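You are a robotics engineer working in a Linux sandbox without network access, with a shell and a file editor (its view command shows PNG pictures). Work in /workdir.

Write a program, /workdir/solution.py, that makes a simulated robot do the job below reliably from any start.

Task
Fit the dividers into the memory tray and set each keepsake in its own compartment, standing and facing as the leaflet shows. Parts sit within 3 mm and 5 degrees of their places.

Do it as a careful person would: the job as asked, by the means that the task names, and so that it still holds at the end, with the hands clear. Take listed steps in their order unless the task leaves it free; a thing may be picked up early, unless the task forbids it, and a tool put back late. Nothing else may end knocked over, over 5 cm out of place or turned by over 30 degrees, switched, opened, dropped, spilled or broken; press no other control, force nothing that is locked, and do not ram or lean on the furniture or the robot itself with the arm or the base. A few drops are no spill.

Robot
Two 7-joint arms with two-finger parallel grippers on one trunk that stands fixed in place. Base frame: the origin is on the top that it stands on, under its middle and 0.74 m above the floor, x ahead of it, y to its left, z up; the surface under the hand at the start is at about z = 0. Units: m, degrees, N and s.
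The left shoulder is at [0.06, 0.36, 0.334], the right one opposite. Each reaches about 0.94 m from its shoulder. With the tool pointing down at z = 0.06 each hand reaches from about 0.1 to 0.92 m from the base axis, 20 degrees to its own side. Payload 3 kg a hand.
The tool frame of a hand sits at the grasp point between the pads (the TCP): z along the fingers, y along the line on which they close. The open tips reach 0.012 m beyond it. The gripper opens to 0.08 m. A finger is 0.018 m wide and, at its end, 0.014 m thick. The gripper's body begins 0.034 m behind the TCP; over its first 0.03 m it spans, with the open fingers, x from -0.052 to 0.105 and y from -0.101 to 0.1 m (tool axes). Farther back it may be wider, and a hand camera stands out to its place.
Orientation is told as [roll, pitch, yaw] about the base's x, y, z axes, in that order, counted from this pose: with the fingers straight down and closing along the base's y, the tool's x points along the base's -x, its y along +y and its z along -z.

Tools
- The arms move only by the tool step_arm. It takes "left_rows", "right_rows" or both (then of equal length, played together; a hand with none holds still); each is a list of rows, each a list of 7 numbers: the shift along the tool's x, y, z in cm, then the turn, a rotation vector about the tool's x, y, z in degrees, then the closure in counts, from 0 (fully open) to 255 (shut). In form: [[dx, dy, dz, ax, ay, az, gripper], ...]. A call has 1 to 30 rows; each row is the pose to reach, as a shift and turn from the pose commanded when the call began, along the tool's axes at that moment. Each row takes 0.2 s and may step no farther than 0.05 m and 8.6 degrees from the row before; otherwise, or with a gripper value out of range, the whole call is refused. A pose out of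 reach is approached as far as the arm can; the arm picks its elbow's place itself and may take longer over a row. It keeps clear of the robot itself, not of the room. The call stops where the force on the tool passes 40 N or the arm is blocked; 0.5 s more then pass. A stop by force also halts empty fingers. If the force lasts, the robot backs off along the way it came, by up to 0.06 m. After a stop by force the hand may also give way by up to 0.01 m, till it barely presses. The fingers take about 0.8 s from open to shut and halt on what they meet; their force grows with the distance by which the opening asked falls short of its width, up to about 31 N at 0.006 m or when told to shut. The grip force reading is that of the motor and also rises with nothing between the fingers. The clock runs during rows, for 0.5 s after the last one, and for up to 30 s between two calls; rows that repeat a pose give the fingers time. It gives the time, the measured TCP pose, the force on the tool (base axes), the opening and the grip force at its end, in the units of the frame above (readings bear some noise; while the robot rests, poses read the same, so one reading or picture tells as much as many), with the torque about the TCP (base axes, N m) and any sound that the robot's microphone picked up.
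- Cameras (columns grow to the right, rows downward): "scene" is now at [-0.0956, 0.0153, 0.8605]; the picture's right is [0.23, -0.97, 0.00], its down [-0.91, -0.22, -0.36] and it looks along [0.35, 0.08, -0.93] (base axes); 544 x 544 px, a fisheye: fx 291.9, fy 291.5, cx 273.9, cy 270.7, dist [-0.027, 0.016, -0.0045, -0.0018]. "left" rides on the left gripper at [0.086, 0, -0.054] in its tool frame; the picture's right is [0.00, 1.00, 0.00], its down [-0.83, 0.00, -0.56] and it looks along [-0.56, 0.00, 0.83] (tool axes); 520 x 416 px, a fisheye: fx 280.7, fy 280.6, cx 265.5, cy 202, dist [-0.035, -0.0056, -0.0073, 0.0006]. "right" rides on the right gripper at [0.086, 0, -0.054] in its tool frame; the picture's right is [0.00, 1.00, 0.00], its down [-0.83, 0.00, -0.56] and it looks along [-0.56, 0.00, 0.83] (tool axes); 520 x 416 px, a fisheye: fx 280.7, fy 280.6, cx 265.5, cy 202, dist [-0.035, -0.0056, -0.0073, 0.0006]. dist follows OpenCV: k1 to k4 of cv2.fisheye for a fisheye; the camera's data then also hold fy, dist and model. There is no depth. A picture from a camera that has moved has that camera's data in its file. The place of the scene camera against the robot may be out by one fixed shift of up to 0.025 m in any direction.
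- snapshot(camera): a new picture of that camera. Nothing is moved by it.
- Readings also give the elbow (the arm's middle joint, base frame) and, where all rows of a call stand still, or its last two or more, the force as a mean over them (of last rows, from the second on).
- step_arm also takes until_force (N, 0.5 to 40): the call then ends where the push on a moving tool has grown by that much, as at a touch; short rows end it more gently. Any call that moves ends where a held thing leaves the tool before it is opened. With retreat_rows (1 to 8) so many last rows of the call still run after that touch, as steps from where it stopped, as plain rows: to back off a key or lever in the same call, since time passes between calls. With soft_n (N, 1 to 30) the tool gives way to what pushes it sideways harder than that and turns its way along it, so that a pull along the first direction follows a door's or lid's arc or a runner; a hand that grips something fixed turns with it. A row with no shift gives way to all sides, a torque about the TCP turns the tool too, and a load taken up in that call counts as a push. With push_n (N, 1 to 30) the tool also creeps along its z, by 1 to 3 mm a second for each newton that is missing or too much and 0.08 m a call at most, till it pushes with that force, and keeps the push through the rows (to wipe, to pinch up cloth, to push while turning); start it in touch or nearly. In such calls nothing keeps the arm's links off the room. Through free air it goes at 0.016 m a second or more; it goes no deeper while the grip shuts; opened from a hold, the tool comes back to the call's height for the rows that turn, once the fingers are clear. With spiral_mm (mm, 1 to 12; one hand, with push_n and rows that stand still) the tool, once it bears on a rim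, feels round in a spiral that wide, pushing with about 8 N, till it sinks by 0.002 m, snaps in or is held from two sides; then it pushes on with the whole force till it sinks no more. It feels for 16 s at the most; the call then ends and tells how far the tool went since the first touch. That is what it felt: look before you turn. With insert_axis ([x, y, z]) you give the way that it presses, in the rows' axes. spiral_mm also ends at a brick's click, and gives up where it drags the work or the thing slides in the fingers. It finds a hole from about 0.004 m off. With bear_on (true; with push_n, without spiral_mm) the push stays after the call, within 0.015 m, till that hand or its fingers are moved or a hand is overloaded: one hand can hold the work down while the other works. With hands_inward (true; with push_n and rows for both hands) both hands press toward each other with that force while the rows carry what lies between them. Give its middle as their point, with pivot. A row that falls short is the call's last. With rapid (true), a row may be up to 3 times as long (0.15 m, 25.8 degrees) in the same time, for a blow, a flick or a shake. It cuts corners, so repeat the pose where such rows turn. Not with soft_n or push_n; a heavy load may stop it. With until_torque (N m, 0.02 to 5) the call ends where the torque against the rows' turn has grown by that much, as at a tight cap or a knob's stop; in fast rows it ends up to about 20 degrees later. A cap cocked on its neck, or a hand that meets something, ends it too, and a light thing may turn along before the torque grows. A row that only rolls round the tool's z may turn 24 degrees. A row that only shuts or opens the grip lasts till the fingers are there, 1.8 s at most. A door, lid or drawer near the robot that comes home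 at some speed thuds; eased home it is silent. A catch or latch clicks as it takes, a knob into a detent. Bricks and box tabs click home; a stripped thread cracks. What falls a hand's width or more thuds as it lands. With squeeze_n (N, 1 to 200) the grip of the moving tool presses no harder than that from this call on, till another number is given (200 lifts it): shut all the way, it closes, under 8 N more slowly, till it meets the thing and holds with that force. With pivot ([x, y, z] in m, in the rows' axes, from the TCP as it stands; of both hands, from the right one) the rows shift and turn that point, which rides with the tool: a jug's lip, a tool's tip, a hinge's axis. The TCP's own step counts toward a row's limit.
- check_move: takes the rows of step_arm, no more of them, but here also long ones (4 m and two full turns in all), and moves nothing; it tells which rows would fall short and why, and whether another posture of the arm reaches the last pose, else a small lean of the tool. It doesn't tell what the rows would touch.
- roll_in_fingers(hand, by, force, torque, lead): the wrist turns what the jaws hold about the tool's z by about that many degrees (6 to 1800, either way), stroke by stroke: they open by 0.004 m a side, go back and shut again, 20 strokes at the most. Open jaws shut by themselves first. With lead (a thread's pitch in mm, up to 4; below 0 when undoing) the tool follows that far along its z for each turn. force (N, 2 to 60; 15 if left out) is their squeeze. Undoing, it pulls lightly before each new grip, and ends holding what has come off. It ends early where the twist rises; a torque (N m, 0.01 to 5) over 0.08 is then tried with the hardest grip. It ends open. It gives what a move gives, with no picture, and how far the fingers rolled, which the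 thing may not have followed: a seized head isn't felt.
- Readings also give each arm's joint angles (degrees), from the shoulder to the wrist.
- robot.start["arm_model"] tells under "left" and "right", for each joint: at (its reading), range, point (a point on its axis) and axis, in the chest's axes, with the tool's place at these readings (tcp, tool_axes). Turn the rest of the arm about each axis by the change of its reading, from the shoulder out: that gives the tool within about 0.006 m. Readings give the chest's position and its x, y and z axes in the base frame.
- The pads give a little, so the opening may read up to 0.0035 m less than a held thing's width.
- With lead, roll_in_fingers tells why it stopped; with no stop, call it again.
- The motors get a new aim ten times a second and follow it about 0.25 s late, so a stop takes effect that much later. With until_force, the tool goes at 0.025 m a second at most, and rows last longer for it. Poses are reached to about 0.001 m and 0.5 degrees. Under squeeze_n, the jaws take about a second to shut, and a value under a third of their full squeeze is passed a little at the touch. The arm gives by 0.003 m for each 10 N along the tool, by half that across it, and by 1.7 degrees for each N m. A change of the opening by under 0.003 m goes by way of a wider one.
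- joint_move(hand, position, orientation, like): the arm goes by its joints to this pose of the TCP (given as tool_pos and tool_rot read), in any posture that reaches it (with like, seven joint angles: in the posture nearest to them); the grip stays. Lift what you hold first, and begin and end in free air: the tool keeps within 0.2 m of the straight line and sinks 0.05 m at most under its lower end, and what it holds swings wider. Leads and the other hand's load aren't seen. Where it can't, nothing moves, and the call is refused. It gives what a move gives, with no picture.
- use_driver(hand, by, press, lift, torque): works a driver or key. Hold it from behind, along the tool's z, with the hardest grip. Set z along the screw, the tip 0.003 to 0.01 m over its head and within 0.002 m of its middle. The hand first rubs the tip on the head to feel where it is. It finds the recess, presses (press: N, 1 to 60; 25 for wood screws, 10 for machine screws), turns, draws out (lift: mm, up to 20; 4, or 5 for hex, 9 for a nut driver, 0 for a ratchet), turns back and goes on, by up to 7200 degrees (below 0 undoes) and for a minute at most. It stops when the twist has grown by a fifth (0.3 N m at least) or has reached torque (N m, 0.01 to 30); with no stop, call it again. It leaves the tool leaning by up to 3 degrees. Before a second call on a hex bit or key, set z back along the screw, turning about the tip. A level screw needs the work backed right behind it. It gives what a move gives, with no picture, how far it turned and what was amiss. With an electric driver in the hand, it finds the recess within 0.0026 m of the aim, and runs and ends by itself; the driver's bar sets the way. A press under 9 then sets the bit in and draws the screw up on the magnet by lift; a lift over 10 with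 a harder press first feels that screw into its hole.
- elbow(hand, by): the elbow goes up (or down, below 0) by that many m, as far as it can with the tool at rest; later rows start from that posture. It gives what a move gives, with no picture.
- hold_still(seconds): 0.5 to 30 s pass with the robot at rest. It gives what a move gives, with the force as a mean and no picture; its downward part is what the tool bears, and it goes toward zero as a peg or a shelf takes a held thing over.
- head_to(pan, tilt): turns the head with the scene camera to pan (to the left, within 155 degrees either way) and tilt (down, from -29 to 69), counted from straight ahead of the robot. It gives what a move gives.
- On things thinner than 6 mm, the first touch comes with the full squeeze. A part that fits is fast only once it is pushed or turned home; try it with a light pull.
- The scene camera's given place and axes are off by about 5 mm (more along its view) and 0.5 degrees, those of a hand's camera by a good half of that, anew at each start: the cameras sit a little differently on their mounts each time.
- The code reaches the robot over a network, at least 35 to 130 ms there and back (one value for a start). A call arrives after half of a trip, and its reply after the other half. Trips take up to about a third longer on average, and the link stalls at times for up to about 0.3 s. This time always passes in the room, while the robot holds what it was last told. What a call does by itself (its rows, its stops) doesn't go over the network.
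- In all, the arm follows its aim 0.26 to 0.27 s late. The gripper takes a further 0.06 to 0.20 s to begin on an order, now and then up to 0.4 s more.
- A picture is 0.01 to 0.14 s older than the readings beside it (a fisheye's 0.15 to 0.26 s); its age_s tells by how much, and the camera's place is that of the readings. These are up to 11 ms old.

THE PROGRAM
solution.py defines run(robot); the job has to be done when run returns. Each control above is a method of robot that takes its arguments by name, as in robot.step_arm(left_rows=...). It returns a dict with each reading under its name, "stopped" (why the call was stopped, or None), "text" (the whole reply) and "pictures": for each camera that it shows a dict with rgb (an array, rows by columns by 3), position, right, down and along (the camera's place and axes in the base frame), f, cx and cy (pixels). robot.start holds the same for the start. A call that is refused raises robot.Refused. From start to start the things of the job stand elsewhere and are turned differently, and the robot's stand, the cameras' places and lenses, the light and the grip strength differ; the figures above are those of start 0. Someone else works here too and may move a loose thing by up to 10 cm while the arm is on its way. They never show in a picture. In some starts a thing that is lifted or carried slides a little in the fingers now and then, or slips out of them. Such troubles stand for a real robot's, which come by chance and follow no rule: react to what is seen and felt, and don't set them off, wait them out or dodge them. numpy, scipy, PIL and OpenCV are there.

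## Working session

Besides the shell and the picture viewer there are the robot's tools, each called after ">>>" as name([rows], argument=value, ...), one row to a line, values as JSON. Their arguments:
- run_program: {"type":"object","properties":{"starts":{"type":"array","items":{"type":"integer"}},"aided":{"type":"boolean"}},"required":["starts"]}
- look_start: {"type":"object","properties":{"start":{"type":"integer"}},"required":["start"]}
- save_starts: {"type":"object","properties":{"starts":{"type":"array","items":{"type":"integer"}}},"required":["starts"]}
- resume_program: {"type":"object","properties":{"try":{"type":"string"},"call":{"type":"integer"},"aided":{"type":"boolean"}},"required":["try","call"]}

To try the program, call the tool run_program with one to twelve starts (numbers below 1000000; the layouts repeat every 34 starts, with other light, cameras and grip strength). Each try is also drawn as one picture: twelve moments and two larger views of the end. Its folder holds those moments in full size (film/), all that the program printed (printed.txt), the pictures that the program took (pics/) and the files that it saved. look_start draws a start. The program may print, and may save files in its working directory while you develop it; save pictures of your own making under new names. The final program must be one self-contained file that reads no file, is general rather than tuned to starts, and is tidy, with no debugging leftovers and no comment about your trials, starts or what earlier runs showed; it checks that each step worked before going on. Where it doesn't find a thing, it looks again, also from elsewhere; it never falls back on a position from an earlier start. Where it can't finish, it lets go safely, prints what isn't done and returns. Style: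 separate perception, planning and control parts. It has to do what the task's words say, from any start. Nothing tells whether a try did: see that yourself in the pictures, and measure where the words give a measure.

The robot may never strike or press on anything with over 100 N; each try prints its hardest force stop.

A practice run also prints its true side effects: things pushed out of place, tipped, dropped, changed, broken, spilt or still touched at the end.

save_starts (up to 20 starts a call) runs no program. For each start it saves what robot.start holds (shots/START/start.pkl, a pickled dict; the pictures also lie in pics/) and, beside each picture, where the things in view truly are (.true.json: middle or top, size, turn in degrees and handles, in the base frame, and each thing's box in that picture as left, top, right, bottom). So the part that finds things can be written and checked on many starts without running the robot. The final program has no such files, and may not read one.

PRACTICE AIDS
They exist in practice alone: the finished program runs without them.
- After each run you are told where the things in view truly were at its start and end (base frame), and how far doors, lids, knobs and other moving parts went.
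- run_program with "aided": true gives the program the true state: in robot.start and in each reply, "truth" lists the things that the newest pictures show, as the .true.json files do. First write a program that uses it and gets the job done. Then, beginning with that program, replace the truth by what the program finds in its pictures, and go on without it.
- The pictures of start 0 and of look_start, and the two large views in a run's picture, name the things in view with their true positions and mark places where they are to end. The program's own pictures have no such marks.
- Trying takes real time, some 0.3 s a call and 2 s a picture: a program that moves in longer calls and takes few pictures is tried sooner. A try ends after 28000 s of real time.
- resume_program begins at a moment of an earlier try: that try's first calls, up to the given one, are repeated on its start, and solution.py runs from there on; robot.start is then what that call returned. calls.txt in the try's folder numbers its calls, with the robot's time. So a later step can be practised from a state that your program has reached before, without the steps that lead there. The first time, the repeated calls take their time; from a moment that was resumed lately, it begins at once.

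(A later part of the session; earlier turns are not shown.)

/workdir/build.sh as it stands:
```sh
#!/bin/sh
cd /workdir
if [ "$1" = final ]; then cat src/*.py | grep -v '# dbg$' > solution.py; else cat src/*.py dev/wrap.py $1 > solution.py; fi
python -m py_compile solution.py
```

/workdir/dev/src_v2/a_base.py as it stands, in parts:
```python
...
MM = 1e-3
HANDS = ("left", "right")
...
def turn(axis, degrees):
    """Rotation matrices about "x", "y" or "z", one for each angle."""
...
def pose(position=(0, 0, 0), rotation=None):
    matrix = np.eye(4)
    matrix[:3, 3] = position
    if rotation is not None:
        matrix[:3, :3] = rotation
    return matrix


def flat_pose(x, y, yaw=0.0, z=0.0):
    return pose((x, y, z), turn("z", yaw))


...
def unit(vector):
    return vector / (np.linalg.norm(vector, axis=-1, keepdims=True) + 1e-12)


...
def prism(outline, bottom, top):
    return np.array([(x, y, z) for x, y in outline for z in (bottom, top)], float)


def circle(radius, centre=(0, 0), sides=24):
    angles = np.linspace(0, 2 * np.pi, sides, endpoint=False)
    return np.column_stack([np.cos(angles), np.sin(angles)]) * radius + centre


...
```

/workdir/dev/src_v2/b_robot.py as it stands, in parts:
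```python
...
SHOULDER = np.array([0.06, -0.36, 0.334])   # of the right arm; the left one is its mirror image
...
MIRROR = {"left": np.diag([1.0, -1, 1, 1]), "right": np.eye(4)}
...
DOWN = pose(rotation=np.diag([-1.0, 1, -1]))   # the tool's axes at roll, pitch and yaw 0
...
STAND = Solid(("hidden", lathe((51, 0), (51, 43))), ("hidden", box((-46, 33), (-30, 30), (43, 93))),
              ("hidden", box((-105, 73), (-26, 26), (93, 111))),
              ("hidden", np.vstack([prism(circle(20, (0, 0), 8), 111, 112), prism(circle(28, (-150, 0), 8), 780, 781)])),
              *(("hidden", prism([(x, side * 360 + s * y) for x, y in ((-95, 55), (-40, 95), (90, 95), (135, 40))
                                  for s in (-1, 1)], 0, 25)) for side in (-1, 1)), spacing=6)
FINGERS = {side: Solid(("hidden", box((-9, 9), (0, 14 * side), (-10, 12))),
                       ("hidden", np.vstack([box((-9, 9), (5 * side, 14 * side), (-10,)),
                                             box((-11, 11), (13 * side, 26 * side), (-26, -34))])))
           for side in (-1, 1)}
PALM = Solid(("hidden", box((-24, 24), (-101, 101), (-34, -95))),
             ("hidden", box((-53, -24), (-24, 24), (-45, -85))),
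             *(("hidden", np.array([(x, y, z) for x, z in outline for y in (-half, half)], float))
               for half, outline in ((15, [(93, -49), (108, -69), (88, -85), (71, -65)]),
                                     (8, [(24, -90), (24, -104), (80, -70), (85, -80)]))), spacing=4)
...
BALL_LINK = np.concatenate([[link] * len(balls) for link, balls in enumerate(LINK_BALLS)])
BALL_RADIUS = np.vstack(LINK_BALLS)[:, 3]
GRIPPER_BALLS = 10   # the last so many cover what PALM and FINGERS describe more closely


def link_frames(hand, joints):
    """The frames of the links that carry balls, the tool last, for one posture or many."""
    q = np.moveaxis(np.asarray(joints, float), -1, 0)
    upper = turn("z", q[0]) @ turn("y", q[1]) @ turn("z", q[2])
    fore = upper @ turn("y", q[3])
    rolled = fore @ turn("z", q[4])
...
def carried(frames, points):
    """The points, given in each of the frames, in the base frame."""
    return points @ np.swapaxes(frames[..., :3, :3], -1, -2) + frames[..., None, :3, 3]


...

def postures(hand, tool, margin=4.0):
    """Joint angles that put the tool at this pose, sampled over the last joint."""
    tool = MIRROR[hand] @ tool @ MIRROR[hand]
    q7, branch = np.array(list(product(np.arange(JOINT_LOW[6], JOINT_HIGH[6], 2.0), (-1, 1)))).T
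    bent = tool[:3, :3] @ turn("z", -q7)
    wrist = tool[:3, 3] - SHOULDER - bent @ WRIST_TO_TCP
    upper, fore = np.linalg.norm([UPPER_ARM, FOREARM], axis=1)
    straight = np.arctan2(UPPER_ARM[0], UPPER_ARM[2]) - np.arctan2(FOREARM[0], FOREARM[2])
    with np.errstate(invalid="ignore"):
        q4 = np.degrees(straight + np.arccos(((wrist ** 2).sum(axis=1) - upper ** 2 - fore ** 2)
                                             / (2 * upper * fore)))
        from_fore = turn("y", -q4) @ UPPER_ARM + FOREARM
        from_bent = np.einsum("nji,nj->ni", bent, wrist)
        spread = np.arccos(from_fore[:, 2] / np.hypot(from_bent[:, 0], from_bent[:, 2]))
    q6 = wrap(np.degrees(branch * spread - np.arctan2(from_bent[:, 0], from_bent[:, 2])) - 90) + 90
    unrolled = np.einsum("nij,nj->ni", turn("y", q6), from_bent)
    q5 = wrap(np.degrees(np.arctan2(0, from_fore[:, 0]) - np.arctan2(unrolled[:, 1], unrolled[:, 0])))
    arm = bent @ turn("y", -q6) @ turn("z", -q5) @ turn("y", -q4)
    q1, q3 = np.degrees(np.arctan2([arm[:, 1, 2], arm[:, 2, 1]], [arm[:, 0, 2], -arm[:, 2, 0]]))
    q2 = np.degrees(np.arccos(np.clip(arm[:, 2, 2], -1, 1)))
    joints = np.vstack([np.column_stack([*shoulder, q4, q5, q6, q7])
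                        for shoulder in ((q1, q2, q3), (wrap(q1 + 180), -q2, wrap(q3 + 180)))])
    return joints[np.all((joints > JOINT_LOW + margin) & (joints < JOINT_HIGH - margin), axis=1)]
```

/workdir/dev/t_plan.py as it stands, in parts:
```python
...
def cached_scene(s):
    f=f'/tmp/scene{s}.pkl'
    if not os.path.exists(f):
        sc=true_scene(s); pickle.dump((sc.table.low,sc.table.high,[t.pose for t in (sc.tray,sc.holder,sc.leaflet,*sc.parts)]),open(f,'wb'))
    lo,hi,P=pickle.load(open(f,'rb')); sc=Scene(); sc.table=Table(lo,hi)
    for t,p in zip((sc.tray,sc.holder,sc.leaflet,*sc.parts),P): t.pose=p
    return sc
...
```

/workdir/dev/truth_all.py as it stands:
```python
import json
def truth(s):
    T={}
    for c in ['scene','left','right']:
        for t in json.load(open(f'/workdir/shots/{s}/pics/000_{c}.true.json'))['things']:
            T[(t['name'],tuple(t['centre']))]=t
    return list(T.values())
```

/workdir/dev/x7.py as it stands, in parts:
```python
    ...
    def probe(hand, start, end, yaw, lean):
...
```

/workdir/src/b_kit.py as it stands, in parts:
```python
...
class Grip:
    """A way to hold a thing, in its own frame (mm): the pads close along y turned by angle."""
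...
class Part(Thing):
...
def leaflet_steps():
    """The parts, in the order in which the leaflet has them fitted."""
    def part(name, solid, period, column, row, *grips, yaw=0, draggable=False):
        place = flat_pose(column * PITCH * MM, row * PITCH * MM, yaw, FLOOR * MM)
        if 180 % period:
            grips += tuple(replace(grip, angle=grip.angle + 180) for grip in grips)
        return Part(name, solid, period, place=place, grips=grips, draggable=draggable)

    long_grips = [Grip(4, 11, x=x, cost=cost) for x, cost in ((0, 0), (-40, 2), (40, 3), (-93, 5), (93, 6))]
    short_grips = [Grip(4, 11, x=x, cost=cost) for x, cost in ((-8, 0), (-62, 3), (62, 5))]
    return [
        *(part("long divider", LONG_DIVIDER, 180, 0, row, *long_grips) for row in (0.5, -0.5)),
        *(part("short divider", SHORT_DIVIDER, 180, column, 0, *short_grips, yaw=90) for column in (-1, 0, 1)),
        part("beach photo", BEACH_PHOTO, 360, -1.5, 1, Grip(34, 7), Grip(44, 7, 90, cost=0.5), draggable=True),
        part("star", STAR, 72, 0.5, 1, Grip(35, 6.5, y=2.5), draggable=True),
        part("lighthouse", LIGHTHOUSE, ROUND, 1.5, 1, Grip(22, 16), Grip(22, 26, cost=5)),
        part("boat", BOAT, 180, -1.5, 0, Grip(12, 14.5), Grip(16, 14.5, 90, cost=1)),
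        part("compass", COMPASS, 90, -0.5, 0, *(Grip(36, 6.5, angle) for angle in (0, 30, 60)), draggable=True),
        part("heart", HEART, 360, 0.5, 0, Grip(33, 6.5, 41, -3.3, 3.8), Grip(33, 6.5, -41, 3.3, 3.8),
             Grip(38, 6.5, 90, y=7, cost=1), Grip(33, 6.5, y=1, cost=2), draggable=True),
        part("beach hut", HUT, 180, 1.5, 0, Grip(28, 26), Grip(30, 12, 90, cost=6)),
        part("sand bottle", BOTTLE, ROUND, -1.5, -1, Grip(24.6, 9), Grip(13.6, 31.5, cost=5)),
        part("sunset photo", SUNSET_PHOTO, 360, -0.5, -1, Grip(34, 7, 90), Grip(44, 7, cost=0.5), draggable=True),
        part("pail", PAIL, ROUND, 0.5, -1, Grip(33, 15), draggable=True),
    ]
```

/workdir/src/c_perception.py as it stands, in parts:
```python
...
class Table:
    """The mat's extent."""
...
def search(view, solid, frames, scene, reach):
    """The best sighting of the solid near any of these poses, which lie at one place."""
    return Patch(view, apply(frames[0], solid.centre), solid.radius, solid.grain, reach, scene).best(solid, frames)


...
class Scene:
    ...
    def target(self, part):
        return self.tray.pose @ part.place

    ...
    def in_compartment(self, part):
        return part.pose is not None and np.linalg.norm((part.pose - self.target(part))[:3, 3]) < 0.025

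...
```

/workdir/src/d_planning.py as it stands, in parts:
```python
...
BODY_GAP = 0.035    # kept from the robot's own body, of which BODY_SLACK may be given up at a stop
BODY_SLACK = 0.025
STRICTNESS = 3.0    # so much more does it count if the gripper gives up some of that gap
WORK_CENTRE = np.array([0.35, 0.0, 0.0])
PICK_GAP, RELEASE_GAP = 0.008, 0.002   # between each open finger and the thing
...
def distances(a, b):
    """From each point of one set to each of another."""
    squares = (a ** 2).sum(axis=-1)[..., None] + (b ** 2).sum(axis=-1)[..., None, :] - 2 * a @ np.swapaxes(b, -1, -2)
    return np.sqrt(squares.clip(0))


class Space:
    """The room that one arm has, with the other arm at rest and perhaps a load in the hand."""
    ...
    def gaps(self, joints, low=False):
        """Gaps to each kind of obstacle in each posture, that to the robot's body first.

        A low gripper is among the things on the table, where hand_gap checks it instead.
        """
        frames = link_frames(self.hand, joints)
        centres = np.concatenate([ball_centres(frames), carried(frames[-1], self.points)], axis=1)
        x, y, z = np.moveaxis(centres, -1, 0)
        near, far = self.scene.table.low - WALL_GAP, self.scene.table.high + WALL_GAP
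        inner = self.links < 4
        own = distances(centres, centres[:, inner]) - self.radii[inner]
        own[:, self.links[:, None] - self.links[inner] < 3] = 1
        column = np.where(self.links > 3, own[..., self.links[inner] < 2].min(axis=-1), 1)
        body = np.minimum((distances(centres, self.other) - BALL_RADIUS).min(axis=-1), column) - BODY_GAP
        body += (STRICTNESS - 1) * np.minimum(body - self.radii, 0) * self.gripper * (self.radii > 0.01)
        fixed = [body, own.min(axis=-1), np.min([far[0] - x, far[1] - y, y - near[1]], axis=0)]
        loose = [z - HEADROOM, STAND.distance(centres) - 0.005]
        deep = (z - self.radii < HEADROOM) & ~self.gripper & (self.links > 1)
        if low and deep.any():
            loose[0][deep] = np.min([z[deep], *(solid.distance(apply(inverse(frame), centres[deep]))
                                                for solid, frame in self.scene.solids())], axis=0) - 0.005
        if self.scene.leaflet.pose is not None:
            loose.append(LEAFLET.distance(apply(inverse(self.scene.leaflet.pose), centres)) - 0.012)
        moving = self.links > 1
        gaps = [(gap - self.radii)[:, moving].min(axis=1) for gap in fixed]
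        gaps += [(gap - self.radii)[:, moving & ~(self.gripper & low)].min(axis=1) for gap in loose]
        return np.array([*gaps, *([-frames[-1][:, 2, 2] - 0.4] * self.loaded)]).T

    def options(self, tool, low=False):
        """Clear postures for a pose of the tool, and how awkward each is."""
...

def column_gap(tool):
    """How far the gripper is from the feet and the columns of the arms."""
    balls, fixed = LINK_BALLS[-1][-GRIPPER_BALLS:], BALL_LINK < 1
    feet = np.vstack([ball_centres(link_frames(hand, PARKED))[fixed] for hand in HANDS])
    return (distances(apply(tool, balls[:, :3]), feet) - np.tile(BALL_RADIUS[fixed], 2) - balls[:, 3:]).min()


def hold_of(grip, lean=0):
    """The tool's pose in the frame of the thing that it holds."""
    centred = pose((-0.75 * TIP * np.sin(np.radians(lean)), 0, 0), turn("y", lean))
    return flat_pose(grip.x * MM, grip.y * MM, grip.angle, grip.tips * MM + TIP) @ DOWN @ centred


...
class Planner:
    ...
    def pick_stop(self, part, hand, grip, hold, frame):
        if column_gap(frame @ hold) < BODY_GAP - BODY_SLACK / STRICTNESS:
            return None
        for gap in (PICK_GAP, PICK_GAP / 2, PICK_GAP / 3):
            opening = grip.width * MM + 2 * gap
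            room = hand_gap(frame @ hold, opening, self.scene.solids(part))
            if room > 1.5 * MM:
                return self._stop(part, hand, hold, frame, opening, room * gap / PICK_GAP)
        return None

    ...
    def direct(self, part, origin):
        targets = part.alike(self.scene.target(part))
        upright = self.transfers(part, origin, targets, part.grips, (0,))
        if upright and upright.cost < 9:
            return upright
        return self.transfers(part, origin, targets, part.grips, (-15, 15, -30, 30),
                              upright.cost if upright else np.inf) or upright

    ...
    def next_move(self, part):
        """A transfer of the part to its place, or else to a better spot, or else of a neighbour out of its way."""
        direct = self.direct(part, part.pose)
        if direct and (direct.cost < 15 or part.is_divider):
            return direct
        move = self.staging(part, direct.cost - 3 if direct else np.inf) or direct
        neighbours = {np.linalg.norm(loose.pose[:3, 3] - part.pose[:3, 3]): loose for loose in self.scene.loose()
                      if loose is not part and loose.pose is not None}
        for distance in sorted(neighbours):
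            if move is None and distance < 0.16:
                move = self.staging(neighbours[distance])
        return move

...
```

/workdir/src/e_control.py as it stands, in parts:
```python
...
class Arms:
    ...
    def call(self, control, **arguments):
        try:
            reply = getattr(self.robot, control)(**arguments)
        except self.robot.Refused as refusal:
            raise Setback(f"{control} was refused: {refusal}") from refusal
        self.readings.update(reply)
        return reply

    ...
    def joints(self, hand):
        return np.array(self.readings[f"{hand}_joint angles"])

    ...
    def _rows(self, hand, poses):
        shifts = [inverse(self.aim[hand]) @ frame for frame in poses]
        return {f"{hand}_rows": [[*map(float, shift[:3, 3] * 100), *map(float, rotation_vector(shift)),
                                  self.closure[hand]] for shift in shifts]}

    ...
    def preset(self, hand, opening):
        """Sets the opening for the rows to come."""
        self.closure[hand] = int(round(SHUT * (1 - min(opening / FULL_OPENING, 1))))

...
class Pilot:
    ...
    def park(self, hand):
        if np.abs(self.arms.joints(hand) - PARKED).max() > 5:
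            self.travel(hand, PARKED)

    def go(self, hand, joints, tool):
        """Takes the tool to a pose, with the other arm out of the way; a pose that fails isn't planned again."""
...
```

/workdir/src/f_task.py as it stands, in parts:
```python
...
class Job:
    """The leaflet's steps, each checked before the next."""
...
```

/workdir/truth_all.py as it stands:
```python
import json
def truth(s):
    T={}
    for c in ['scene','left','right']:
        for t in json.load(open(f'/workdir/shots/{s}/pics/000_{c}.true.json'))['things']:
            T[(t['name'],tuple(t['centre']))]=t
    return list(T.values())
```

```bash
cd /workdir; cat dev/t_probe.py; grep -l check_move dev/x*.py; cat dev/x11.py | head -50; ls runs | tr '\n' ' '
```

```text
exec(open('/workdir/dev/load.py').read())
import re,collections
D=[x for f in glob.glob('runs/017*/probe.pkl') for x in pickle.load(open(f,'rb'))]
def kind(t):
    if not t: return 'ok'
    return re.sub(r'[-\d.]+','#',t)[:200]
if __name__=='__main__':
  for k,v in collections.Counter(kind(x[3]) for x in D).most_common(12): print(v,k)
  for hand in HANDS:
    for lo in range(0,45,5):
        s=[x for x in D if x[0]==hand and lo<=x[2]*1000<lo+5]
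        print(hand,lo,len(s),sum('no clear posture' not in x[3] for x in s),sum(not x[3] for x in s))
dev/x11.py
dev/x3.py
dev/x7.py


def _run(robot):
    job = Job(robot); arms, pilot, scene = job.arms, job.pilot, job.scene
    scene.table = Table(np.array([-0.05, -0.7]), np.array([0.78, 0.7]))
    scene.solids = lambda *a: [(STAND, np.eye(4))]
    for hand in HANDS: pilot.park(hand)
    seed = int(abs(robot.start["left_tool_pos"][0]) * 1e4)
    rng = np.random.default_rng(seed); out = []
    for hand in ("right", "left"):
        space = Space(scene, hand)
        home = pose((0.33, 0.22, 0.2)) @ DOWN
        J, C = space.options(home); pilot.go(hand, J[C.argmin()], home)
        n = 0; t0 = _tm.time()
        while n < 260 and _tm.time() - t0 < 500:
            r, b = rng.uniform(0.105, 0.175), np.radians(rng.uniform(-110, 70))
            T = flat_pose(0.06 + r * np.cos(b), 0.36 + r * np.sin(b), rng.uniform(0, 360), rng.choice([0.019, 0.019, 0.045, 0.09])) @ DOWN @ pose(rotation=turn("y", rng.uniform(-35, 55)))
            if hand_gap(T, 0.05, []) < 0.001: continue
            J = postures(hand, T)
            if not len(J): continue
            g = space.gaps(J[::3], True); g = (g[:, 0] + BODY_GAP)[g[:, 1] > -0.01]
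            if not len(g) or g.max() < 0.002 or g.max() > 0.045: continue
            arms.preset(hand, 0.05)
            rep = arms.call("check_move", **arms._rows(hand, [T]))
            txt = " ".join(str(v) for k, v in rep.items() if "short" in k)
            out.append((hand, T, g.max(), txt)); n += 1
        pilot.park(hand)
    _pk.dump(out, open("probe.pkl", "wb")); print(len(out))
003_start0 004_start0 005_start0 006_start0 007_start0 008_start0 009_start18 010_start8 011_start8 012_start8 013_start18 013_start22 013_start31 013_start33 014_start0 015_start0 016_start0 016_start1 016_start5 017_start0 017_start5 018_start0 019_start22 020_start34 020_start35 020_start36 020_start37 020_start38 020_start39 020_start40 020_start44 020_start45 020_start49 020_start50 020_start62 
```

```bash
cd /workdir; export OMP_NUM_THREADS=1 OPENBLAS_NUM_THREADS=1; python dev/t_probe.py | cut -c1-170; cat > /tmp/a.py <<'E'
exec(open('/workdir/dev/t_probe.py').read().split("if __name__")[0])
import matplotlib
E
python /tmp/a.py 2>&1 | tail -1; cat > /tmp/a.py <<'E'
exec(open('/workdir/dev/t_probe.py').read().split("if __name__")[0])
T=np.array([x[1] for x in D]); ok=np.array(['no clear posture' not in x[3] for x in D]); cg=np.array([column_gap(t) for t in T]); g=np.array([x[2] for x in D])
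lean=np.degrees(np.arcsin(np.einsum('ni,ni->n',-T[:,:3,2],unit((T[:,:3,3]-[0.06,0.36,0])*[1,1,0]))))
for z in (0.019,0.045,0.09):
    print('z',z,[ (lo,int(((abs(T[:,2,3]-z)<.003)&(cg*1000>=lo)&(cg*1000<lo+5)&ok).sum()),int(((abs(T[:,2,3]-z)<.003)&(cg*1000>=lo)&(cg*1000<lo+5)).sum())) for lo in range(5,50,5)])
E
python /tmp/a.py
```

```text
323 row # (row #: the arm would meet the robot's body; short by # m and # degrees; no clear posture reaches the last pose from here; it does with the tool turned by [#, #
147 ok
141 row # (row #: joint #, # at its end (# is at the shoulder); short by # m and # degrees; no clear posture reaches the last pose from here; it does with the tool turned
100 row # (row #: the arm would meet the robot's body; short by # m and # degrees; no clear posture reaches the last pose from here)
87 row # (row #: the arm would meet the robot's body; short by # m and # degrees; another posture of the arm reaches the last pose)
59 row # (row #: the arm would meet the other arm; short by # m and # degrees; no clear posture reaches the last pose from here; it does with the tool turned by [#, #, #]
38 row # (row #: joint #, # at its end (# is at the shoulder); short by # m and # degrees; no clear posture reaches the last pose from here)
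36 row # (row #: joint #, # at its end (# is at the shoulder); short by # m and # degrees; another posture of the arm reaches the last pose)
33 row # (row #: joint # at its end (# is at the shoulder); short by # m and # degrees; no clear posture reaches the last pose from here; it does with the tool turned by 
28 row # (row #: the arm would meet the other arm; short by # m and # degrees; no clear posture reaches the last pose from here)
23 row # (row #: joint # at its end (# is at the shoulder); short by # m and # degrees; another posture of the arm reaches the last pose)
19 row # (row #: the arm would meet the other arm; short by # m and # degrees; another posture of the arm reaches the last pose)
left 0 60 8 3
left 5 79 10 3
left 10 81 9 2
left 15 66 8 2
left 20 58 12 3
left 25 57 20 3
left 30 47 37 12
left 35 41 37 15
left 40 31 30 11
right 0 55 5 3
right 5 93 5 2
right 10 73 9 3
right 15 66 8 4
right 20 63 8 4
right 25 56 25 15
right 30 45 26 16
right 35 34 26 20
right 40 35 29 26
ModuleNotFoundError: No module named 'matplotlib'
z 0.019 [(5, 1, 70), (10, 3, 77), (15, 7, 63), (20, 6, 56), (25, 24, 63), (30, 37, 46), (35, 49, 52), (40, 41, 41), (45, 4, 4)]
z 0.045 [(5, 0, 42), (10, 1, 34), (15, 0, 37), (20, 4, 36), (25, 9, 36), (30, 11, 23), (35, 15, 20), (40, 14, 15), (45, 3, 3)]
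z 0.09 [(5, 4, 36), (10, 3, 25), (15, 1, 26), (20, 3, 24), (25, 10, 27), (30, 10, 32), (35, 15, 22), (40, 9, 15), (45, 7, 7)]
```

```bash
cd /workdir; export OMP_NUM_THREADS=1 OPENBLAS_NUM_THREADS=1; cat > dev/t_body.py <<'E'
exec(open('/workdir/dev/t_probe.py').read().split("if __name__")[0])
from scipy.optimize import minimize
T=np.array([x[1] for x in D]); ok=np.array(['no clear posture' not in x[3] for x in D]); cg=np.array([column_gap(t) for t in T]); g=np.array([x[2] for x in D])
use=(abs(cg-g)<0.002); T,ok,cg=T[use],ok[use],cg[use]; print(len(T),ok.sum(),'baseline err',min(np.mean((cg>t)!=ok) for t in np.arange(.02,.04,.001)))
def model(p):
    # gripper: palm ends, palm middle, back, camera, fingers
    G=[(p[0],s*p[1],p[2],p[3]) for s in(-1,1)]+[(p[0],s*p[1]/2,p[2],p[3]) for s in(-1,0,1)]+[(p[4],0,p[5],p[6]),(p[7],0,p[8],p[9])]+[(0,s*p[10],p[11],p[12]) for s in(-1,1)]
    B=[(p[13],p[14],p[15]),(p[16],p[17],p[18]),(0,p[19],p[20]),(0,160,p[21]),(0,225,p[21])]
    return np.array(G),np.array([(60+x,360,z,r) for x,z,r in B])
def gaps(p):
    G,B=model(p); c=carried(T,G[:,:3]*MM)*1000
    d=np.linalg.norm(c[:,:,None]-B[:,:3],axis=-1)-G[:,3,None]-B[:,3]
    return d.reshape(len(T),-1)
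p0=np.array([0,78,-62,30, -33,-66,27, 85,-62,30, 30,-18,20, 0,34,75, -75,44,95, 94,68,62.])
def loss(p):
    d=gaps(p); m=-1.5*np.log(np.exp(-d/1.5).sum(1)); s=(m-30)/1.5*np.where(ok,1,-1)
    return -np.log(0.02+0.98/(1+np.exp(-s))).sum()+(((p-p0)/15)**2).sum()/2
best=None; rng=np.random.default_rng(0)
for k in range(6):
    r=minimize(loss,p0+rng.normal(0,5,len(p0))*(k>0),method='L-BFGS-B')
    m=gaps(r.x).min(1); print(round(r.fun,1),np.mean((m>30)!=ok).round(3),r.x.round().astype(int))
    if best is None or r.fun<best.fun: best=r
m=gaps(best.x).min(1); print([(lo,int((ok&(m>=lo)&(m<lo+2)).sum()),int(((m>=lo)&(m<lo+2)).sum())) for lo in range(20,44,2)])
a=gaps(best.x).argmin(1); import collections; print(collections.Counter(zip(a//5,a%5)).most_common(12))
E
python dev/t_body.py
```

```text
898 241 baseline err 0.13140311804008908
173.5 0.071 [  1  92 -59  18 -17 -66  39  90 -65  19  58  -2  15  -6  36  62 -73  32  80  90  74  69]
148.6 0.066 [  0  82 -44  16 -10 -60  43  95 -71  16  59  15   2   3  58  72 -67  59  78 105  76  44]
173.5 0.071 [  1  92 -59  18 -17 -66  39  90 -65  19  58  -2  15  -6  36  62 -73  32  80  90  74  69]
173.5 0.071 [  1  92 -59  18 -17 -66  39  90 -65  19  58  -2  15  -6  36  62 -73  32  80  90  74  69]
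173.5 0.071 [  1  92 -59  18 -17 -66  39  90 -65  19  58  -2  15  -6  36  62 -73  32  80  90  74  69]
173.5 0.071 [  1  92 -59  18 -17 -66  39  90 -65  19  58  -2  15  -6  36  62 -73  32  80  90  74  69]
[(20, 0, 49), (22, 3, 54), (24, 3, 43), (26, 7, 36), (28, 16, 40), (30, 19, 31), (32, 25, 31), (34, 27, 33), (36, 30, 32), (38, 26, 26), (40, 21, 21), (42, 13, 14)]
[((np.int64(6), np.int64(2)), 218), ((np.int64(5), np.int64(2)), 137), ((np.int64(0), np.int64(0)), 101), ((np.int64(1), np.int64(0)), 92), ((np.int64(0), np.int64(2)), 73), ((np.int64(1), np.int64(2)), 68), ((np.int64(5), np.int64(0)), 50), ((np.int64(8), np.int64(0)), 46), ((np.int64(7), np.int64(0)), 38), ((np.int64(7), np.int64(1)), 18), ((np.int64(7), np.int64(2)), 13), ((np.int64(1), np.int64(1)), 12)]
```

```bash
cd /workdir; export OMP_NUM_THREADS=1 OPENBLAS_NUM_THREADS=1; cat > /tmp/a.py <<'E'
src=open('/workdir/dev/t_plan.py').read().split("if __name__")[0]; exec(src)
for s in range(34):
    sc=cached_scene(s); out=[]
    for p in sc.parts:
        if p.pose is None: out.append('?'+p.name); continue
        for tag,f in (('',p.pose),('>',sc.target(p))):
            d=np.hypot(f[0,3]-0.06,abs(f[1,3])-0.36)
            if d<0.175: out.append(f"{tag}{p.name} {d*1000:.0f}")
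    if out: print(s,*out,sep=' | ')
E
python /tmp/a.py; cat >> dev/t_body.py <<'E'
E
```

```text
2 | star 172
3 | beach hut 166
4 | compass 149
5 | heart 123
9 | beach photo 157
10 | star 120
11 | heart 175
12 | compass 163
13 | beach hut 159
16 | compass 116
19 | heart 168
23 | beach photo 169
26 | short divider 174 | sunset photo 140
27 | sand bottle 170 | pail 170
28 | boat 129
31 | pail 174
```

```bash
cd /workdir; cat > dev/x14.py <<'E'


def _run(robot):
    job = Job(robot); arms, pilot, scene = job.arms, job.pilot, job.scene
    scene.table = Table(np.array([-0.05, -0.7]), np.array([0.78, 0.7]))
    scene.solids = lambda *a: [(STAND, np.eye(4))]
    for hand in HANDS: pilot.park(hand)
    seed = int(abs(robot.start["left_tool_pos"][0]) * 1e4)
    rng = np.random.default_rng(seed); out = []
    for hand, side in (("right", 1), ("left", 1), ("left", -1)):
        space = Space(scene, hand); t0 = _tm.time(); stations = 0
        while stations < 9 and _tm.time() - t0 < 200:
            b0, yaw0, lean0 = rng.uniform(-100, 50), rng.uniform(0, 360), rng.uniform(-25, 45)
            def at(r, b, yaw, lean, z):
                return flat_pose(0.06 + r * np.cos(np.radians(b)), side * (0.36 + r * np.sin(np.radians(b))), yaw, z) @ DOWN @ pose(rotation=turn("y", lean))
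            home = at(0.25, b0, yaw0, lean0, 0.11)
            J, C = space.options(home)
            if not len(J) or C.min() > 3.5: continue
            try: pilot.go(hand, J[C.argmin()], home)
            except Setback: continue
            stations += 1
            for _ in range(16):
                b, yaw, lean, z = b0 + rng.uniform(-20, 20), yaw0 + rng.uniform(-30, 30), lean0 + rng.uniform(-12, 12), rng.choice([0.019, 0.019, 0.03, 0.05, 0.09])
                rs = np.arange(0.25, 0.05, -0.001); g = np.array([column_gap(at(r, b, yaw, lean, z)) for r in rs])
                r0 = rs[np.argmax(g < 0.055)]
                P = [at(r0 + 0.03, b, yaw, lean, z)] + [at(r0 - 0.003 * k, b, yaw, lean, z) for k in range(20)]
                opening = rng.choice([0.02, 0.06]); arms.preset(hand, opening)
                try: rep = arms.call("check_move", **arms._rows(hand, P))
                except Setback as e: continue
                out.append((hand, side, opening, P, rep["text"], arms.joints(hand)))
        pilot.park(hand)
    _pk.dump(out, open("probe.pkl", "wb")); print(len(out))
E
./build.sh dev/x14.py
```

```text
(no output)
```

>>> run_program(starts=[0,5])

```text
start 0: the program ran to its end; ended at 250 s after 512 calls; force stops 0; side effects: none; picture: runs/021_start0/film.png
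truly, at the start (base frame, m): memory tray middle [0.322, 0.126, 0.017], turned -90.0 degrees; long divider middle [0.416, 0.465, 0.018], turned -61.0 degrees; long divider middle [0.452, 0.486, 0.018], turned -61.0 degrees; short divider middle [0.306, 0.404, 0.018], turned -61.0 degrees; short divider middle [0.343, 0.424, 0.018], turned -61.0 degrees; short divider middle [0.379, 0.445, 0.018], turned -61.0 degrees; beach photo block middle [0.51, -0.023, 0.009], turned 32.0 degrees; yellow star middle [0.535, -0.155, 0.008], turned -66.0 degrees; toy lighthouse middle [0.491, 0.121, 0.023], turned 137.0 degrees; toy boat middle [0.278, -0.289, 0.015], turned 113.0 degrees; brass compass middle [0.328, -0.093, 0.008], turned -16.0 degrees; toy beach hut middle [0.285, -0.197, 0.017], turned -138.0 degrees; sand bottle middle [0.102, 0.152, 0.021], turned -15.0 degrees; sunset photo block middle [0.045, -0.185, 0.009], turned -150.0 degrees; toy pail middle [0.156, 0.018, 0.014], turned -79.0 degrees; tray leaflet middle [0.675, 0.107, 0.133], turned -94.0 degrees
truly, at the end (base frame, m): memory tray middle [0.322, 0.126, 0.017], turned -90.0 degrees; long divider middle [0.416, 0.465, 0.018], turned -61.0 degrees; long divider middle [0.452, 0.486, 0.018], turned -61.0 degrees; short divider middle [0.306, 0.404, 0.018], turned -61.0 degrees; short divider middle [0.343, 0.424, 0.018], turned -61.0 degrees; short divider middle [0.379, 0.445, 0.018], turned -61.0 degrees; beach photo block middle [0.51, -0.023, 0.009], turned 32.0 degrees; yellow star middle [0.535, -0.155, 0.008], turned -66.0 degrees; toy lighthouse middle [0.491, 0.121, 0.023], turned 137.0 degrees; toy boat middle [0.278, -0.289, 0.015], turned 113.0 degrees; brass compass middle [0.328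, -0.093, 0.008], turned -16.0 degrees; heart keepsake middle [0.09, -0.006, 0.008], turned -97.0 degrees; toy beach hut middle [0.285, -0.197, 0.017], turned -138.0 degrees; sand bottle middle [0.102, 0.152, 0.021], turned -15.0 degrees; sunset photo block middle [0.045, -0.185, 0.009], turned -150.0 degrees; toy pail middle [0.156, 0.018, 0.014], turned -79.0 degrees
[512] 432 | real 308 {'joint_move': 45, 'step_arm': 17, 'check_move': 170}

start 5: the program ran to its end; ended at 256 s after 521 calls; force stops 0; side effects: none; picture: runs/021_start5/film.png
truly, at the start (base frame, m): memory tray middle [0.357, 0.218, 0.017], turned -90.0 degrees; long divider middle [0.45, 0.51, 0.018], turned -91.0 degrees; long divider middle [0.492, 0.509, 0.018], turned -91.0 degrees; short divider middle [0.324, 0.513, 0.018], turned -91.0 degrees; short divider middle [0.366, 0.512, 0.018], turned -91.0 degrees; short divider middle [0.408, 0.511, 0.018], turned -91.0 degrees; beach photo block middle [0.611, 0.024, 0.009], turned 55.0 degrees; yellow star middle [0.457, -0.191, 0.008], turned 61.0 degrees; toy lighthouse middle [0.308, 0.033, 0.023], turned 87.0 degrees; toy boat middle [0.535, 0.003, 0.015], turned 118.0 degrees; brass compass middle [0.232, 0.04, 0.008], turned 38.0 degrees; heart keepsake middle [0.174, 0.313, 0.008], turned -99.0 degrees; toy beach hut middle [0.503, 0.155, 0.017], turned -50.0 degrees; sand bottle middle [0.459, 0.023, 0.021], turned 8.0 degrees; sunset photo block middle [0.021, -0.101, 0.009], turned -141.0 degrees; toy pail middle [0.371, -0.079, 0.014], turned 150.0 degrees
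truly, at the end (base frame, m): memory tray middle [0.357, 0.218, 0.017], turned -90.0 degrees; long divider middle [0.45, 0.51, 0.018], turned -91.0 degrees; long divider middle [0.492, 0.509, 0.018], turned -91.0 degrees; short divider middle [0.324, 0.513, 0.018], turned -91.0 degrees; short divider middle [0.366, 0.512, 0.018], turned -91.0 degrees; short divider middle [0.408, 0.511, 0.018], turned -91.0 degrees; beach photo block middle [0.611, 0.024, 0.009], turned 55.0 degrees; yellow star middle [0.457, -0.191, 0.008], turned 61.0 degrees; toy lighthouse middle [0.308, 0.033, 0.023], turned 87.0 degrees; toy boat middle [0.535, 0.003, 0.015], turned 118.0 degrees; brass compass middle [0.232, 0.04, 0.008], turned 38.0 degrees; heart keepsake middle [0.174, 0.313, 0.008], turned -99.0 degrees; toy beach hut middle [0.503, 0.155, 0.017], turned -50.0 degrees; sand bottle middle [0.459, 0.023, 0.021], turned 8.0 degrees; sunset photo block middle [0.021, -0.101, 0.009], turned -141.0 degrees; toy pail middle [0.371, -0.079, 0.014], turned 150.0 degrees
[521] 432 | real 319 {'joint_move': 51, 'step_arm': 15, 'check_move': 173}
```

```bash
cd /workdir; export OMP_NUM_THREADS=1 OPENBLAS_NUM_THREADS=1; cat > dev/t_body2.py <<'E'
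exec(open('/workdir/dev/load.py').read())
import re,collections
D=[x for f in glob.glob('runs/021*/probe.pkl') for x in pickle.load(open(f,'rb'))]
B=[]; cnt=collections.Counter()
for hand,side,op,P,t,J in D:
    m=re.search(r'row (\d+): ([^;]*); short by ([\d.]+) m and ([\d.]+)',t)
    if not m: cnt['none']+=1; continue
    k=int(m.group(1)); why=m.group(2); cnt[(hand,side,why[:40],k<=2)]+=1
    if k>2 and 'meet' in why:
        T=P[k-1]; d=unit(P[k-2][:3,3]-T[:3,3]); T=pose(d*min(float(m.group(3)),0.003))@T
        B.append((hand,side,op,MIRROR['left']@T@MIRROR['left'] if side<0 else T,float(m.group(3)),float(m.group(4))))
if __name__=='__main__':
  for k,v in cnt.most_common(12): print(v,k)
  print(collections.Counter(b[4] for b in B).most_common(8))
  cg=np.array([column_gap(b[3]) for b in B])*1000
  for key in sorted({b[:3] for b in B}): print(key,np.percentile(cg[[b[:3]==key for b in B]],[0,10,50,90,100]).round())
E
python dev/t_body2.py
```

```text
217 ('right', 1, "the arm would meet the robot's body", False)
196 ('left', -1, "the arm would meet the robot's body", False)
178 ('left', 1, "the arm would meet the robot's body", False)
48 ('left', -1, 'the arm would meet the other arm', False)
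37 ('left', 1, 'joint 4 at its end (1 is at the shoulder', False)
33 ('right', 1, 'the arm would meet the other arm', False)
25 ('left', 1, 'joint 4 at its end (1 is at the shoulder', True)
24 ('left', -1, "the arm would meet the robot's body", True)
14 ('left', 1, 'joint 4, 7 at its end (1 is at the shoul', True)
13 ('right', 1, 'the arm is stretched', True)
13 ('left', 1, "the arm would meet the robot's body", True)
10 ('right', 1, 'the arm would meet the other arm', True)
[(0.004, 249), (0.005, 206), (0.006, 107), (0.003, 104), (0.007, 6)]
('left', -1, np.float64(0.02)) [ 1. 27. 32. 40. 52.]
('left', -1, np.float64(0.06)) [11. 26. 32. 37. 52.]
('left', 1, np.float64(0.02)) [ 5. 19. 29. 36. 45.]
('left', 1, np.float64(0.06)) [10. 19. 28. 36. 52.]
('right', 1, np.float64(0.02)) [ 1. 26. 32. 40. 54.]
('right', 1, np.float64(0.06)) [ 1. 27. 31. 38. 55.]
```

```bash
cd /workdir; export OMP_NUM_THREADS=1 OPENBLAS_NUM_THREADS=1; sed -i 's/d\*min(float(m.group(3)),0.003)/d*float(m.group(3))/; s/if k>2 and .meet. in why/if k>2 and "body" in why/' dev/t_body2.py; cat > /tmp/a.py <<'E'
exec(open('/workdir/dev/t_body2.py').read().split("if __name__")[0])
T=np.array([b[3] for b in B]); own=np.array([b[0]=='left' and b[1]>0 for b in B]); op=np.array([b[2] for b in B])
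def model(p):
    G=[(p[0],s*p[1],p[2],p[3]) for s in(-1,1)]+[(p[22],s*p[23],p[24],p[25]) for s in(-1,0,1)]+[(p[4],0,p[5],p[6]),(p[7],0,p[8],p[9])]+[(0,s*p[10],p[11],p[12]) for s in(-1,1)]+[(0,s*p[27],p[28],p[29]) for s in(-1,1)]
    Bs=[(p[13],p[14],p[15]),(p[16],p[17],p[18]),(p[26],p[19],p[20]),(0,160,p[21]),(0,225,p[21])]
    return np.array(G),np.array([(60+x,360,z,r) for x,z,r in Bs])
def gaps(p):
    G,Bs=model(p); c=carried(T,G[:,:3]*MM)*1000
    return (np.linalg.norm(c[:,:,None]-Bs[:,:3],axis=-1)-G[:,3,None]-Bs[:,3]).reshape(len(T),-1)
p0=np.array([0,78,-62,30, -33,-66,27, 85,-62,30, 30,-18,20, 0,34,75, -75,44,95, 94,68,62., 0,39,-62,30, 0, 65,-130,30, 0])
def res(p,soft=1.):
    d=gaps(p); m=-soft*np.log(np.exp(-d/soft).sum(1))
    return np.r_[m-33-p[30]*own,(p-p0)/20]
rng=np.random.default_rng(0); R=[]
for k in range(25):
    r=least_squares(res,p0+rng.normal(0,9,len(p0))*(k>0),loss='soft_l1',f_scale=1,max_nfev=60); R.append(r)
R.sort(key=lambda r:r.cost)
for r in R[:3]:
    e=r.fun[:len(T)]; print(round(r.cost),np.percentile(e,[1,5,25,50,75,95,99]).round(1)); G,Bs=model(r.x); print(G.round().astype(int).tolist(),Bs.round().astype(int).tolist(),r.x[30].round(1))
r=R[0]; a=gaps(r.x).argmin(1); print(collections.Counter(zip((a//5).tolist(),(a%5).tolist())).most_common(14)); e=r.fun[:len(T)]; print([e[op==o].mean().round(2) for o in (0.02,0.06)])
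E
python /tmp/a.py
```

```text
984 [-10.3  -6.   -1.5   0.    1.6   4.3  10. ]
[[0, -82, -46, 23], [0, 82, -46, 23], [-34, -12, -80, 22], [-34, 0, -80, 22], [-34, 12, -80, 22], [-9, 0, -47, 46], [93, 0, -73, 22], [0, -48, 15, 7], [0, 48, 15, 7], [0, -83, -97, 23], [0, 83, -97, 23]] [[59, 360, 74, 70], [-5, 360, 20, 84], [59, 360, 135, 70], [60, 360, 160, 44], [60, 360, 225, 44]] -0.8
986 [-10.3  -6.   -1.5  -0.    1.6   4.3  10. ]
[[0, -82, -46, 23], [0, 82, -46, 23], [-34, -12, -80, 22], [-34, 0, -80, 22], [-34, 12, -80, 22], [-9, 0, -47, 45], [93, 0, -72, 21], [0, -48, 15, 6], [0, 48, 15, 6], [0, -83, -97, 22], [0, 83, -97, 22]] [[59, 360, 74, 71], [-16, 360, 38, 77], [59, 360, 135, 71], [60, 360, 160, 45], [60, 360, 225, 45]] -0.8
986 [-10.3  -6.   -1.5  -0.    1.6   4.3  10. ]
[[0, -82, -46, 23], [0, 82, -46, 23], [-34, -12, -80, 22], [-34, 0, -80, 22], [-34, 12, -80, 22], [-9, 0, -47, 45], [93, 0, -72, 21], [0, -48, 15, 6], [0, 48, 15, 6], [0, -83, -97, 22], [0, 83, -97, 22]] [[59, 360, 74, 71], [-16, 360, 38, 77], [59, 360, 135, 70], [60, 360, 160, 45], [60, 360, 225, 45]] -0.8
[((6, 2), 161), ((1, 0), 117), ((0, 0), 80), ((10, 2), 58), ((9, 2), 41), ((5, 0), 22), ((1, 2), 19), ((6, 0), 18), ((0, 2), 15), ((7, 0), 11), ((8, 0), 9), ((4, 0), 7), ((10, 0), 7), ((4, 2), 6)]
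[np.float64(-0.09), np.float64(-0.21)]
```

```bash
cd /workdir; export OMP_NUM_THREADS=1 OPENBLAS_NUM_THREADS=1; cat > /tmp/a.py <<'E'
exec(open('/workdir/dev/t_body2.py').read().split("if __name__")[0])
T=np.array([b[3] for b in B]); own=np.array([b[0]=='left' and b[1]>0 for b in B]); op=np.array([b[2] for b in B])
def model(p):
    P=p[:28].reshape(7,4); return np.vstack([P,P*[1,-1,1,1]])
def gaps(p):
    G=model(p); c=carried(T,G[:,:3]*MM)*1000
    R=100+p[28]*(c[...,2]-80)/100+p[30]*np.maximum(c[...,2]-140,0)/100
    return np.hypot(c[...,0]-60-p[29],c[...,1]-360)-G[:,3]-R
p0=np.array([0,82,-46,23, 0,83,-97,23, -34,12,-80,22, -30,10,-47,26, 93,5,-73,22, 0,48,10,7, 0,0,-130,48, 0,0,0.])
def res(p,soft=.5):
    d=gaps(p); m=-soft*np.log(np.exp(-d/soft).sum(1))
    return np.r_[m,(p-p0)/20]
rng=np.random.default_rng(0); R=[]
for k in range(25):
    r=least_squares(res,p0+rng.normal(0,9,len(p0))*(k>0),loss='cauchy',f_scale=1.5,max_nfev=60); R.append(r)
R.sort(key=lambda r:r.cost)
for r in R[:2]:
    e=r.fun[:len(T)]; print(round(r.cost),np.percentile(e,[1,5,25,50,75,95,99]).round(1),r.x[:28].reshape(7,4).round().astype(int).tolist(),r.x[28:].round(1))
r=R[0]; a=gaps(r.x).argmin(1)%7; e=r.fun[:len(T)]
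for k in range(7): 
    if (a==k).any(): print(k,(a==k).sum(),np.percentile(e[a==k],[5,50,95]).round(1))
b=np.degrees(np.arctan2(T[:,1,3]-.36,T[:,0,3]-.06))
print([(lo,np.percentile(e[(b>=lo)&(b<lo+30)],[10,50,90]).round(1).tolist()) for lo in range(-120,60,30)]); print(e[own].mean(),e[~own].mean())
E
python /tmp/a.py
```

```text
668 [-11.4  -7.4  -1.6  -0.1   1.1   4.1  11.5] [[0, 82, -46, 26], [0, 86, -95, 22], [-35, 10, -82, 23], [-40, 13, -48, 17], [106, 11, -67, 7], [13, 39, 7, 9], [-4, 0, -131, 48]] [  0.5  -1.3 -16.8]
668 [-11.4  -7.4  -1.6  -0.1   1.1   4.1  11.5] [[0, 82, -46, 26], [0, 86, -95, 22], [-34, 10, -82, 23], [-40, 13, -48, 17], [106, 11, -67, 7], [13, 39, 7, 9], [-4, 0, -131, 48]] [  0.5  -1.3 -16.8]
0 234 [-4.5 -0.1  2.9]
1 108 [-6.8 -0.  11.1]
2 15 [-1.3  0.1  3.3]
3 30 [-2.1  0.1  1.2]
4 171 [-10.5  -0.2   4.2]
5 31 [-11.7  -0.7   4.1]
6 2 [-0.9  0.   0.9]
[(-120, [-1.9, -0.6, 9.7]), (-90, [-2.9, -0.2, 2.1]), (-60, [-1.4, 0.5, 2.8]), (-30, [-2.6, 0.0, 2.5]), (0, [-7.4, -1.6, 1.6]), (30, [-12.2, -9.3, -4.5])]
-1.8102838111765454 0.16372581258028754
```

```bash
cd /workdir; export OMP_NUM_THREADS=1 OPENBLAS_NUM_THREADS=1; python - <<'E'
p='src/b_robot.py'; s=open(p).read()
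s=s.replace('''                                  for s in (-1, 1)], 0, 25)) for side in (-1, 1)), spacing=6)''','''                                  for s in (-1, 1)], 0, 25)) for side in (-1, 1)),
              *(("hidden", prism(circle(68, (60, side * 360), 12), 25, 140)) for side in (-1, 1)), spacing=6)''')
s=s.replace('''GRIPPER_BALLS = 10   # the last so many cover what PALM and FINGERS describe more closely
''','''GRIPPER_BALLS = 10   # the last so many cover what PALM and FINGERS describe more closely

# The robot keeps these balls round the gripper at least so far from the axis of either arm's column.
ENVELOPE = np.array([(x, side * y, z, radius) for side in (-1, 1) for x, y, z, radius in (
    (0, 82, -46, 26), (0, 86, -95, 22), (-35, 10, -82, 23), (-40, 13, -48, 17), (106, 11, -67, 7),
    (13, 39, 7, 9), (-13, 39, 7, 9))]) * MM
COLUMN_RADIUS = 0.102
''')
s=s.replace('''def postures(hand''','''def column_gap(tools):
    """How much nearer to the arms' columns the robot will let the gripper come, for one pose or many."""
    x, y, z = np.moveaxis(carried(tools, ENVELOPE[:, :3]), -1, 0)
    offsets = x - SHOULDER[0], np.abs(y) + SHOULDER[1], np.maximum(z - SHOULDER[2] + COLUMN_RADIUS, 0)
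    return (np.linalg.norm(offsets, axis=0) - ENVELOPE[:, 3]).min(axis=-1) - COLUMN_RADIUS


def postures(hand''')
open(p,'w').write(s)
p='src/d_planning.py'; s=open(p).read()
s=s.replace('''STRICTNESS = 3.0    # so much more does it count if the gripper gives up some of that gap
''','')
a=s.index('        column = np.where(self.links > 3'); b=s.index('        fixed = [body')
s=s[:a]+'''        own[:, self.links[:, None] - self.links[inner] < 3] = 1
        body = np.concatenate([distances(centres, self.other) - BALL_RADIUS, own[..., self.links[inner] < 2]], axis=-1)
        body[:, self.gripper[:, None] & (np.concatenate([BALL_LINK, BALL_LINK[BALL_LINK < 2]]) == 0)] = 1
        body[:, self.links < 4, len(BALL_LINK):] = 1
        body = body.min(axis=-1) - BODY_GAP
'''+s[b:]
s=s.replace('''        own[:, self.links[:, None] - self.links[inner] < 3] = 1
        own[:, self.links[:, None] - self.links[inner] < 3] = 1
''','''        own[:, self.links[:, None] - self.links[inner] < 3] = 1
''')
s=s.replace("return np.array([*gaps, *([-frames","return np.array([*gaps, column_gap(frames[-1]), *([-frames")
a=s.index('def column_gap(tool):'); b=s.index('def hold_of')
s=s[:a]+s[b:]
s=s.replace("if column_gap(frame @ hold) < BODY_GAP - BODY_SLACK / STRICTNESS:","if column_gap(frame @ hold) < 0:")
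s=s.replace('''        direct = self.direct(part, part.pose)
        if direct and (direct.cost < 15 or part.is_divider):
''','''        direct = self.direct(part, part.pose)
        if self.scene.in_compartment(part) or direct and (direct.cost < 15 or part.is_divider):
''')
open(p,'w').write(s)
p='src/b_kit.py'; s=open(p).read()
s=s.replace("Grip(12, 14.5), Grip(16, 14.5, 90, cost=1))","Grip(12, 14.5), Grip(16, 14.5, 90, cost=1), Grip(6, 26, cost=8))")
open(p,'w').write(s)
E
sed -n '/    def gaps/,/    def options/p' src/d_planning.py; cat > /tmp/a.py <<'E'
exec(open('/workdir/dev/t_probe.py').read().split("if __name__")[0])
T=np.array([x[1] for x in D]); ok=np.array(['no clear posture' not in x[3] for x in D]); m=column_gap(T)*1000
print([(lo,int((ok&(m>=lo)&(m<lo+2)).sum()),int(((m>=lo)&(m<lo+2)).sum())) for lo in range(-10,16,2)])
E
python /tmp/a.py; (timeout 550 python dev/t_plan.py 5 10 4 > /tmp/p1 & timeout 550 python dev/t_plan.py 16 28 26 > /tmp/p2; wait); cat /tmp/p1 /tmp/p2
```

```text
    def gaps(self, joints, low=False):
        """Gaps to each kind of obstacle in each posture, that to the robot's body first.

        A low gripper is among the things on the table, where hand_gap checks it instead.
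        """
        frames = link_frames(self.hand, joints)
        centres = np.concatenate([ball_centres(frames), carried(frames[-1], self.points)], axis=1)
        x, y, z = np.moveaxis(centres, -1, 0)
        near, far = self.scene.table.low - WALL_GAP, self.scene.table.high + WALL_GAP
        inner = self.links < 4
        own = distances(centres, centres[:, inner]) - self.radii[inner]
        own[:, self.links[:, None] - self.links[inner] < 3] = 1
        body = np.concatenate([distances(centres, self.other) - BALL_RADIUS, own[..., self.links[inner] < 2]], axis=-1)
        body[:, self.gripper[:, None] & (np.concatenate([BALL_LINK, BALL_LINK[BALL_LINK < 2]]) == 0)] = 1
        body[:, self.links < 4, len(BALL_LINK):] = 1
        body = body.min(axis=-1) - BODY_GAP
        fixed = [body, own.min(axis=-1), np.min([far[0] - x, far[1] - y, y - near[1]], axis=0)]
        loose = [z - HEADROOM, STAND.distance(centres) - 0.005]
        deep = (z - self.radii < HEADROOM) & ~self.gripper & (self.links > 1)
        if low and deep.any():
            loose[0][deep] = np.min([z[deep], *(solid.distance(apply(inverse(frame), centres[deep]))
                                                for solid, frame in self.scene.solids())], axis=0) - 0.005
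        if self.scene.leaflet.pose is not None:
            loose.append(LEAFLET.distance(apply(inverse(self.scene.leaflet.pose), centres)) - 0.012)
        moving = self.links > 1
        gaps = [(gap - self.radii)[:, moving].min(axis=1) for gap in fixed]
        gaps += [(gap - self.radii)[:, moving & ~(self.gripper & low)].min(axis=1) for gap in loose]
        return np.array([*gaps, column_gap(frames[-1]), *([-frames[-1][:, 2, 2] - 0.4] * self.loaded)]).T

    def options(self, tool, low=False):
[(-10, 9, 46), (-8, 19, 49), (-6, 23, 41), (-4, 33, 42), (-2, 33, 36), (0, 36, 39), (2, 35, 37), (4, 17, 20), (6, 25, 26), (8, 15, 15), (10, 12, 15), (12, 11, 12), (14, 3, 4)]
5 l4 l9g3 l8/15g3 l6 l6 r6<1,2> r5 r2 r2 r5 [NONE heart [0.17 0.31]] r2 r2 l11/-30 r4 17
10 r3 r4 r3 r4 r4 l6 l7/35(stage star [ 0.18 -0.34] 35) r5 l2 r7 l9/30 l5 l2 l3 l8/15 r8 19
4 l5 l7<1,2> l9 l10 l10/30g3 l5 r7 r3 l2 l8/15 r4 r2 r3 r5<1,2> l6/15<1,2> 22
16 l4 l5 l7/15g3 l7/15g3 l5 r8 r10/-30 l2 r6/-30 r9/-50T9(stage compass [ 0.14 -0.44] 50)<1,2> l5 r12/30<1,2> l6<1,2> r7/-30 r13 r11/-30<1,2> 36
28 l4 l6 r3<1,2> r6g3 r6g3 r5 l5 l2 l6/29(stage boat [ 0.1  -0.24] 29)<1,2> r3 r4 l6 r2 r2 r5 l5 18
26 r3 r3 r7/15g3<1,2> r4 r3 r8/-15 l6 l1 r4g1<1,2> l6 l5 l2 r3 l7/-42(stage sunset photo [ 0.19 -0.31] 42) l7 l4 15
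```

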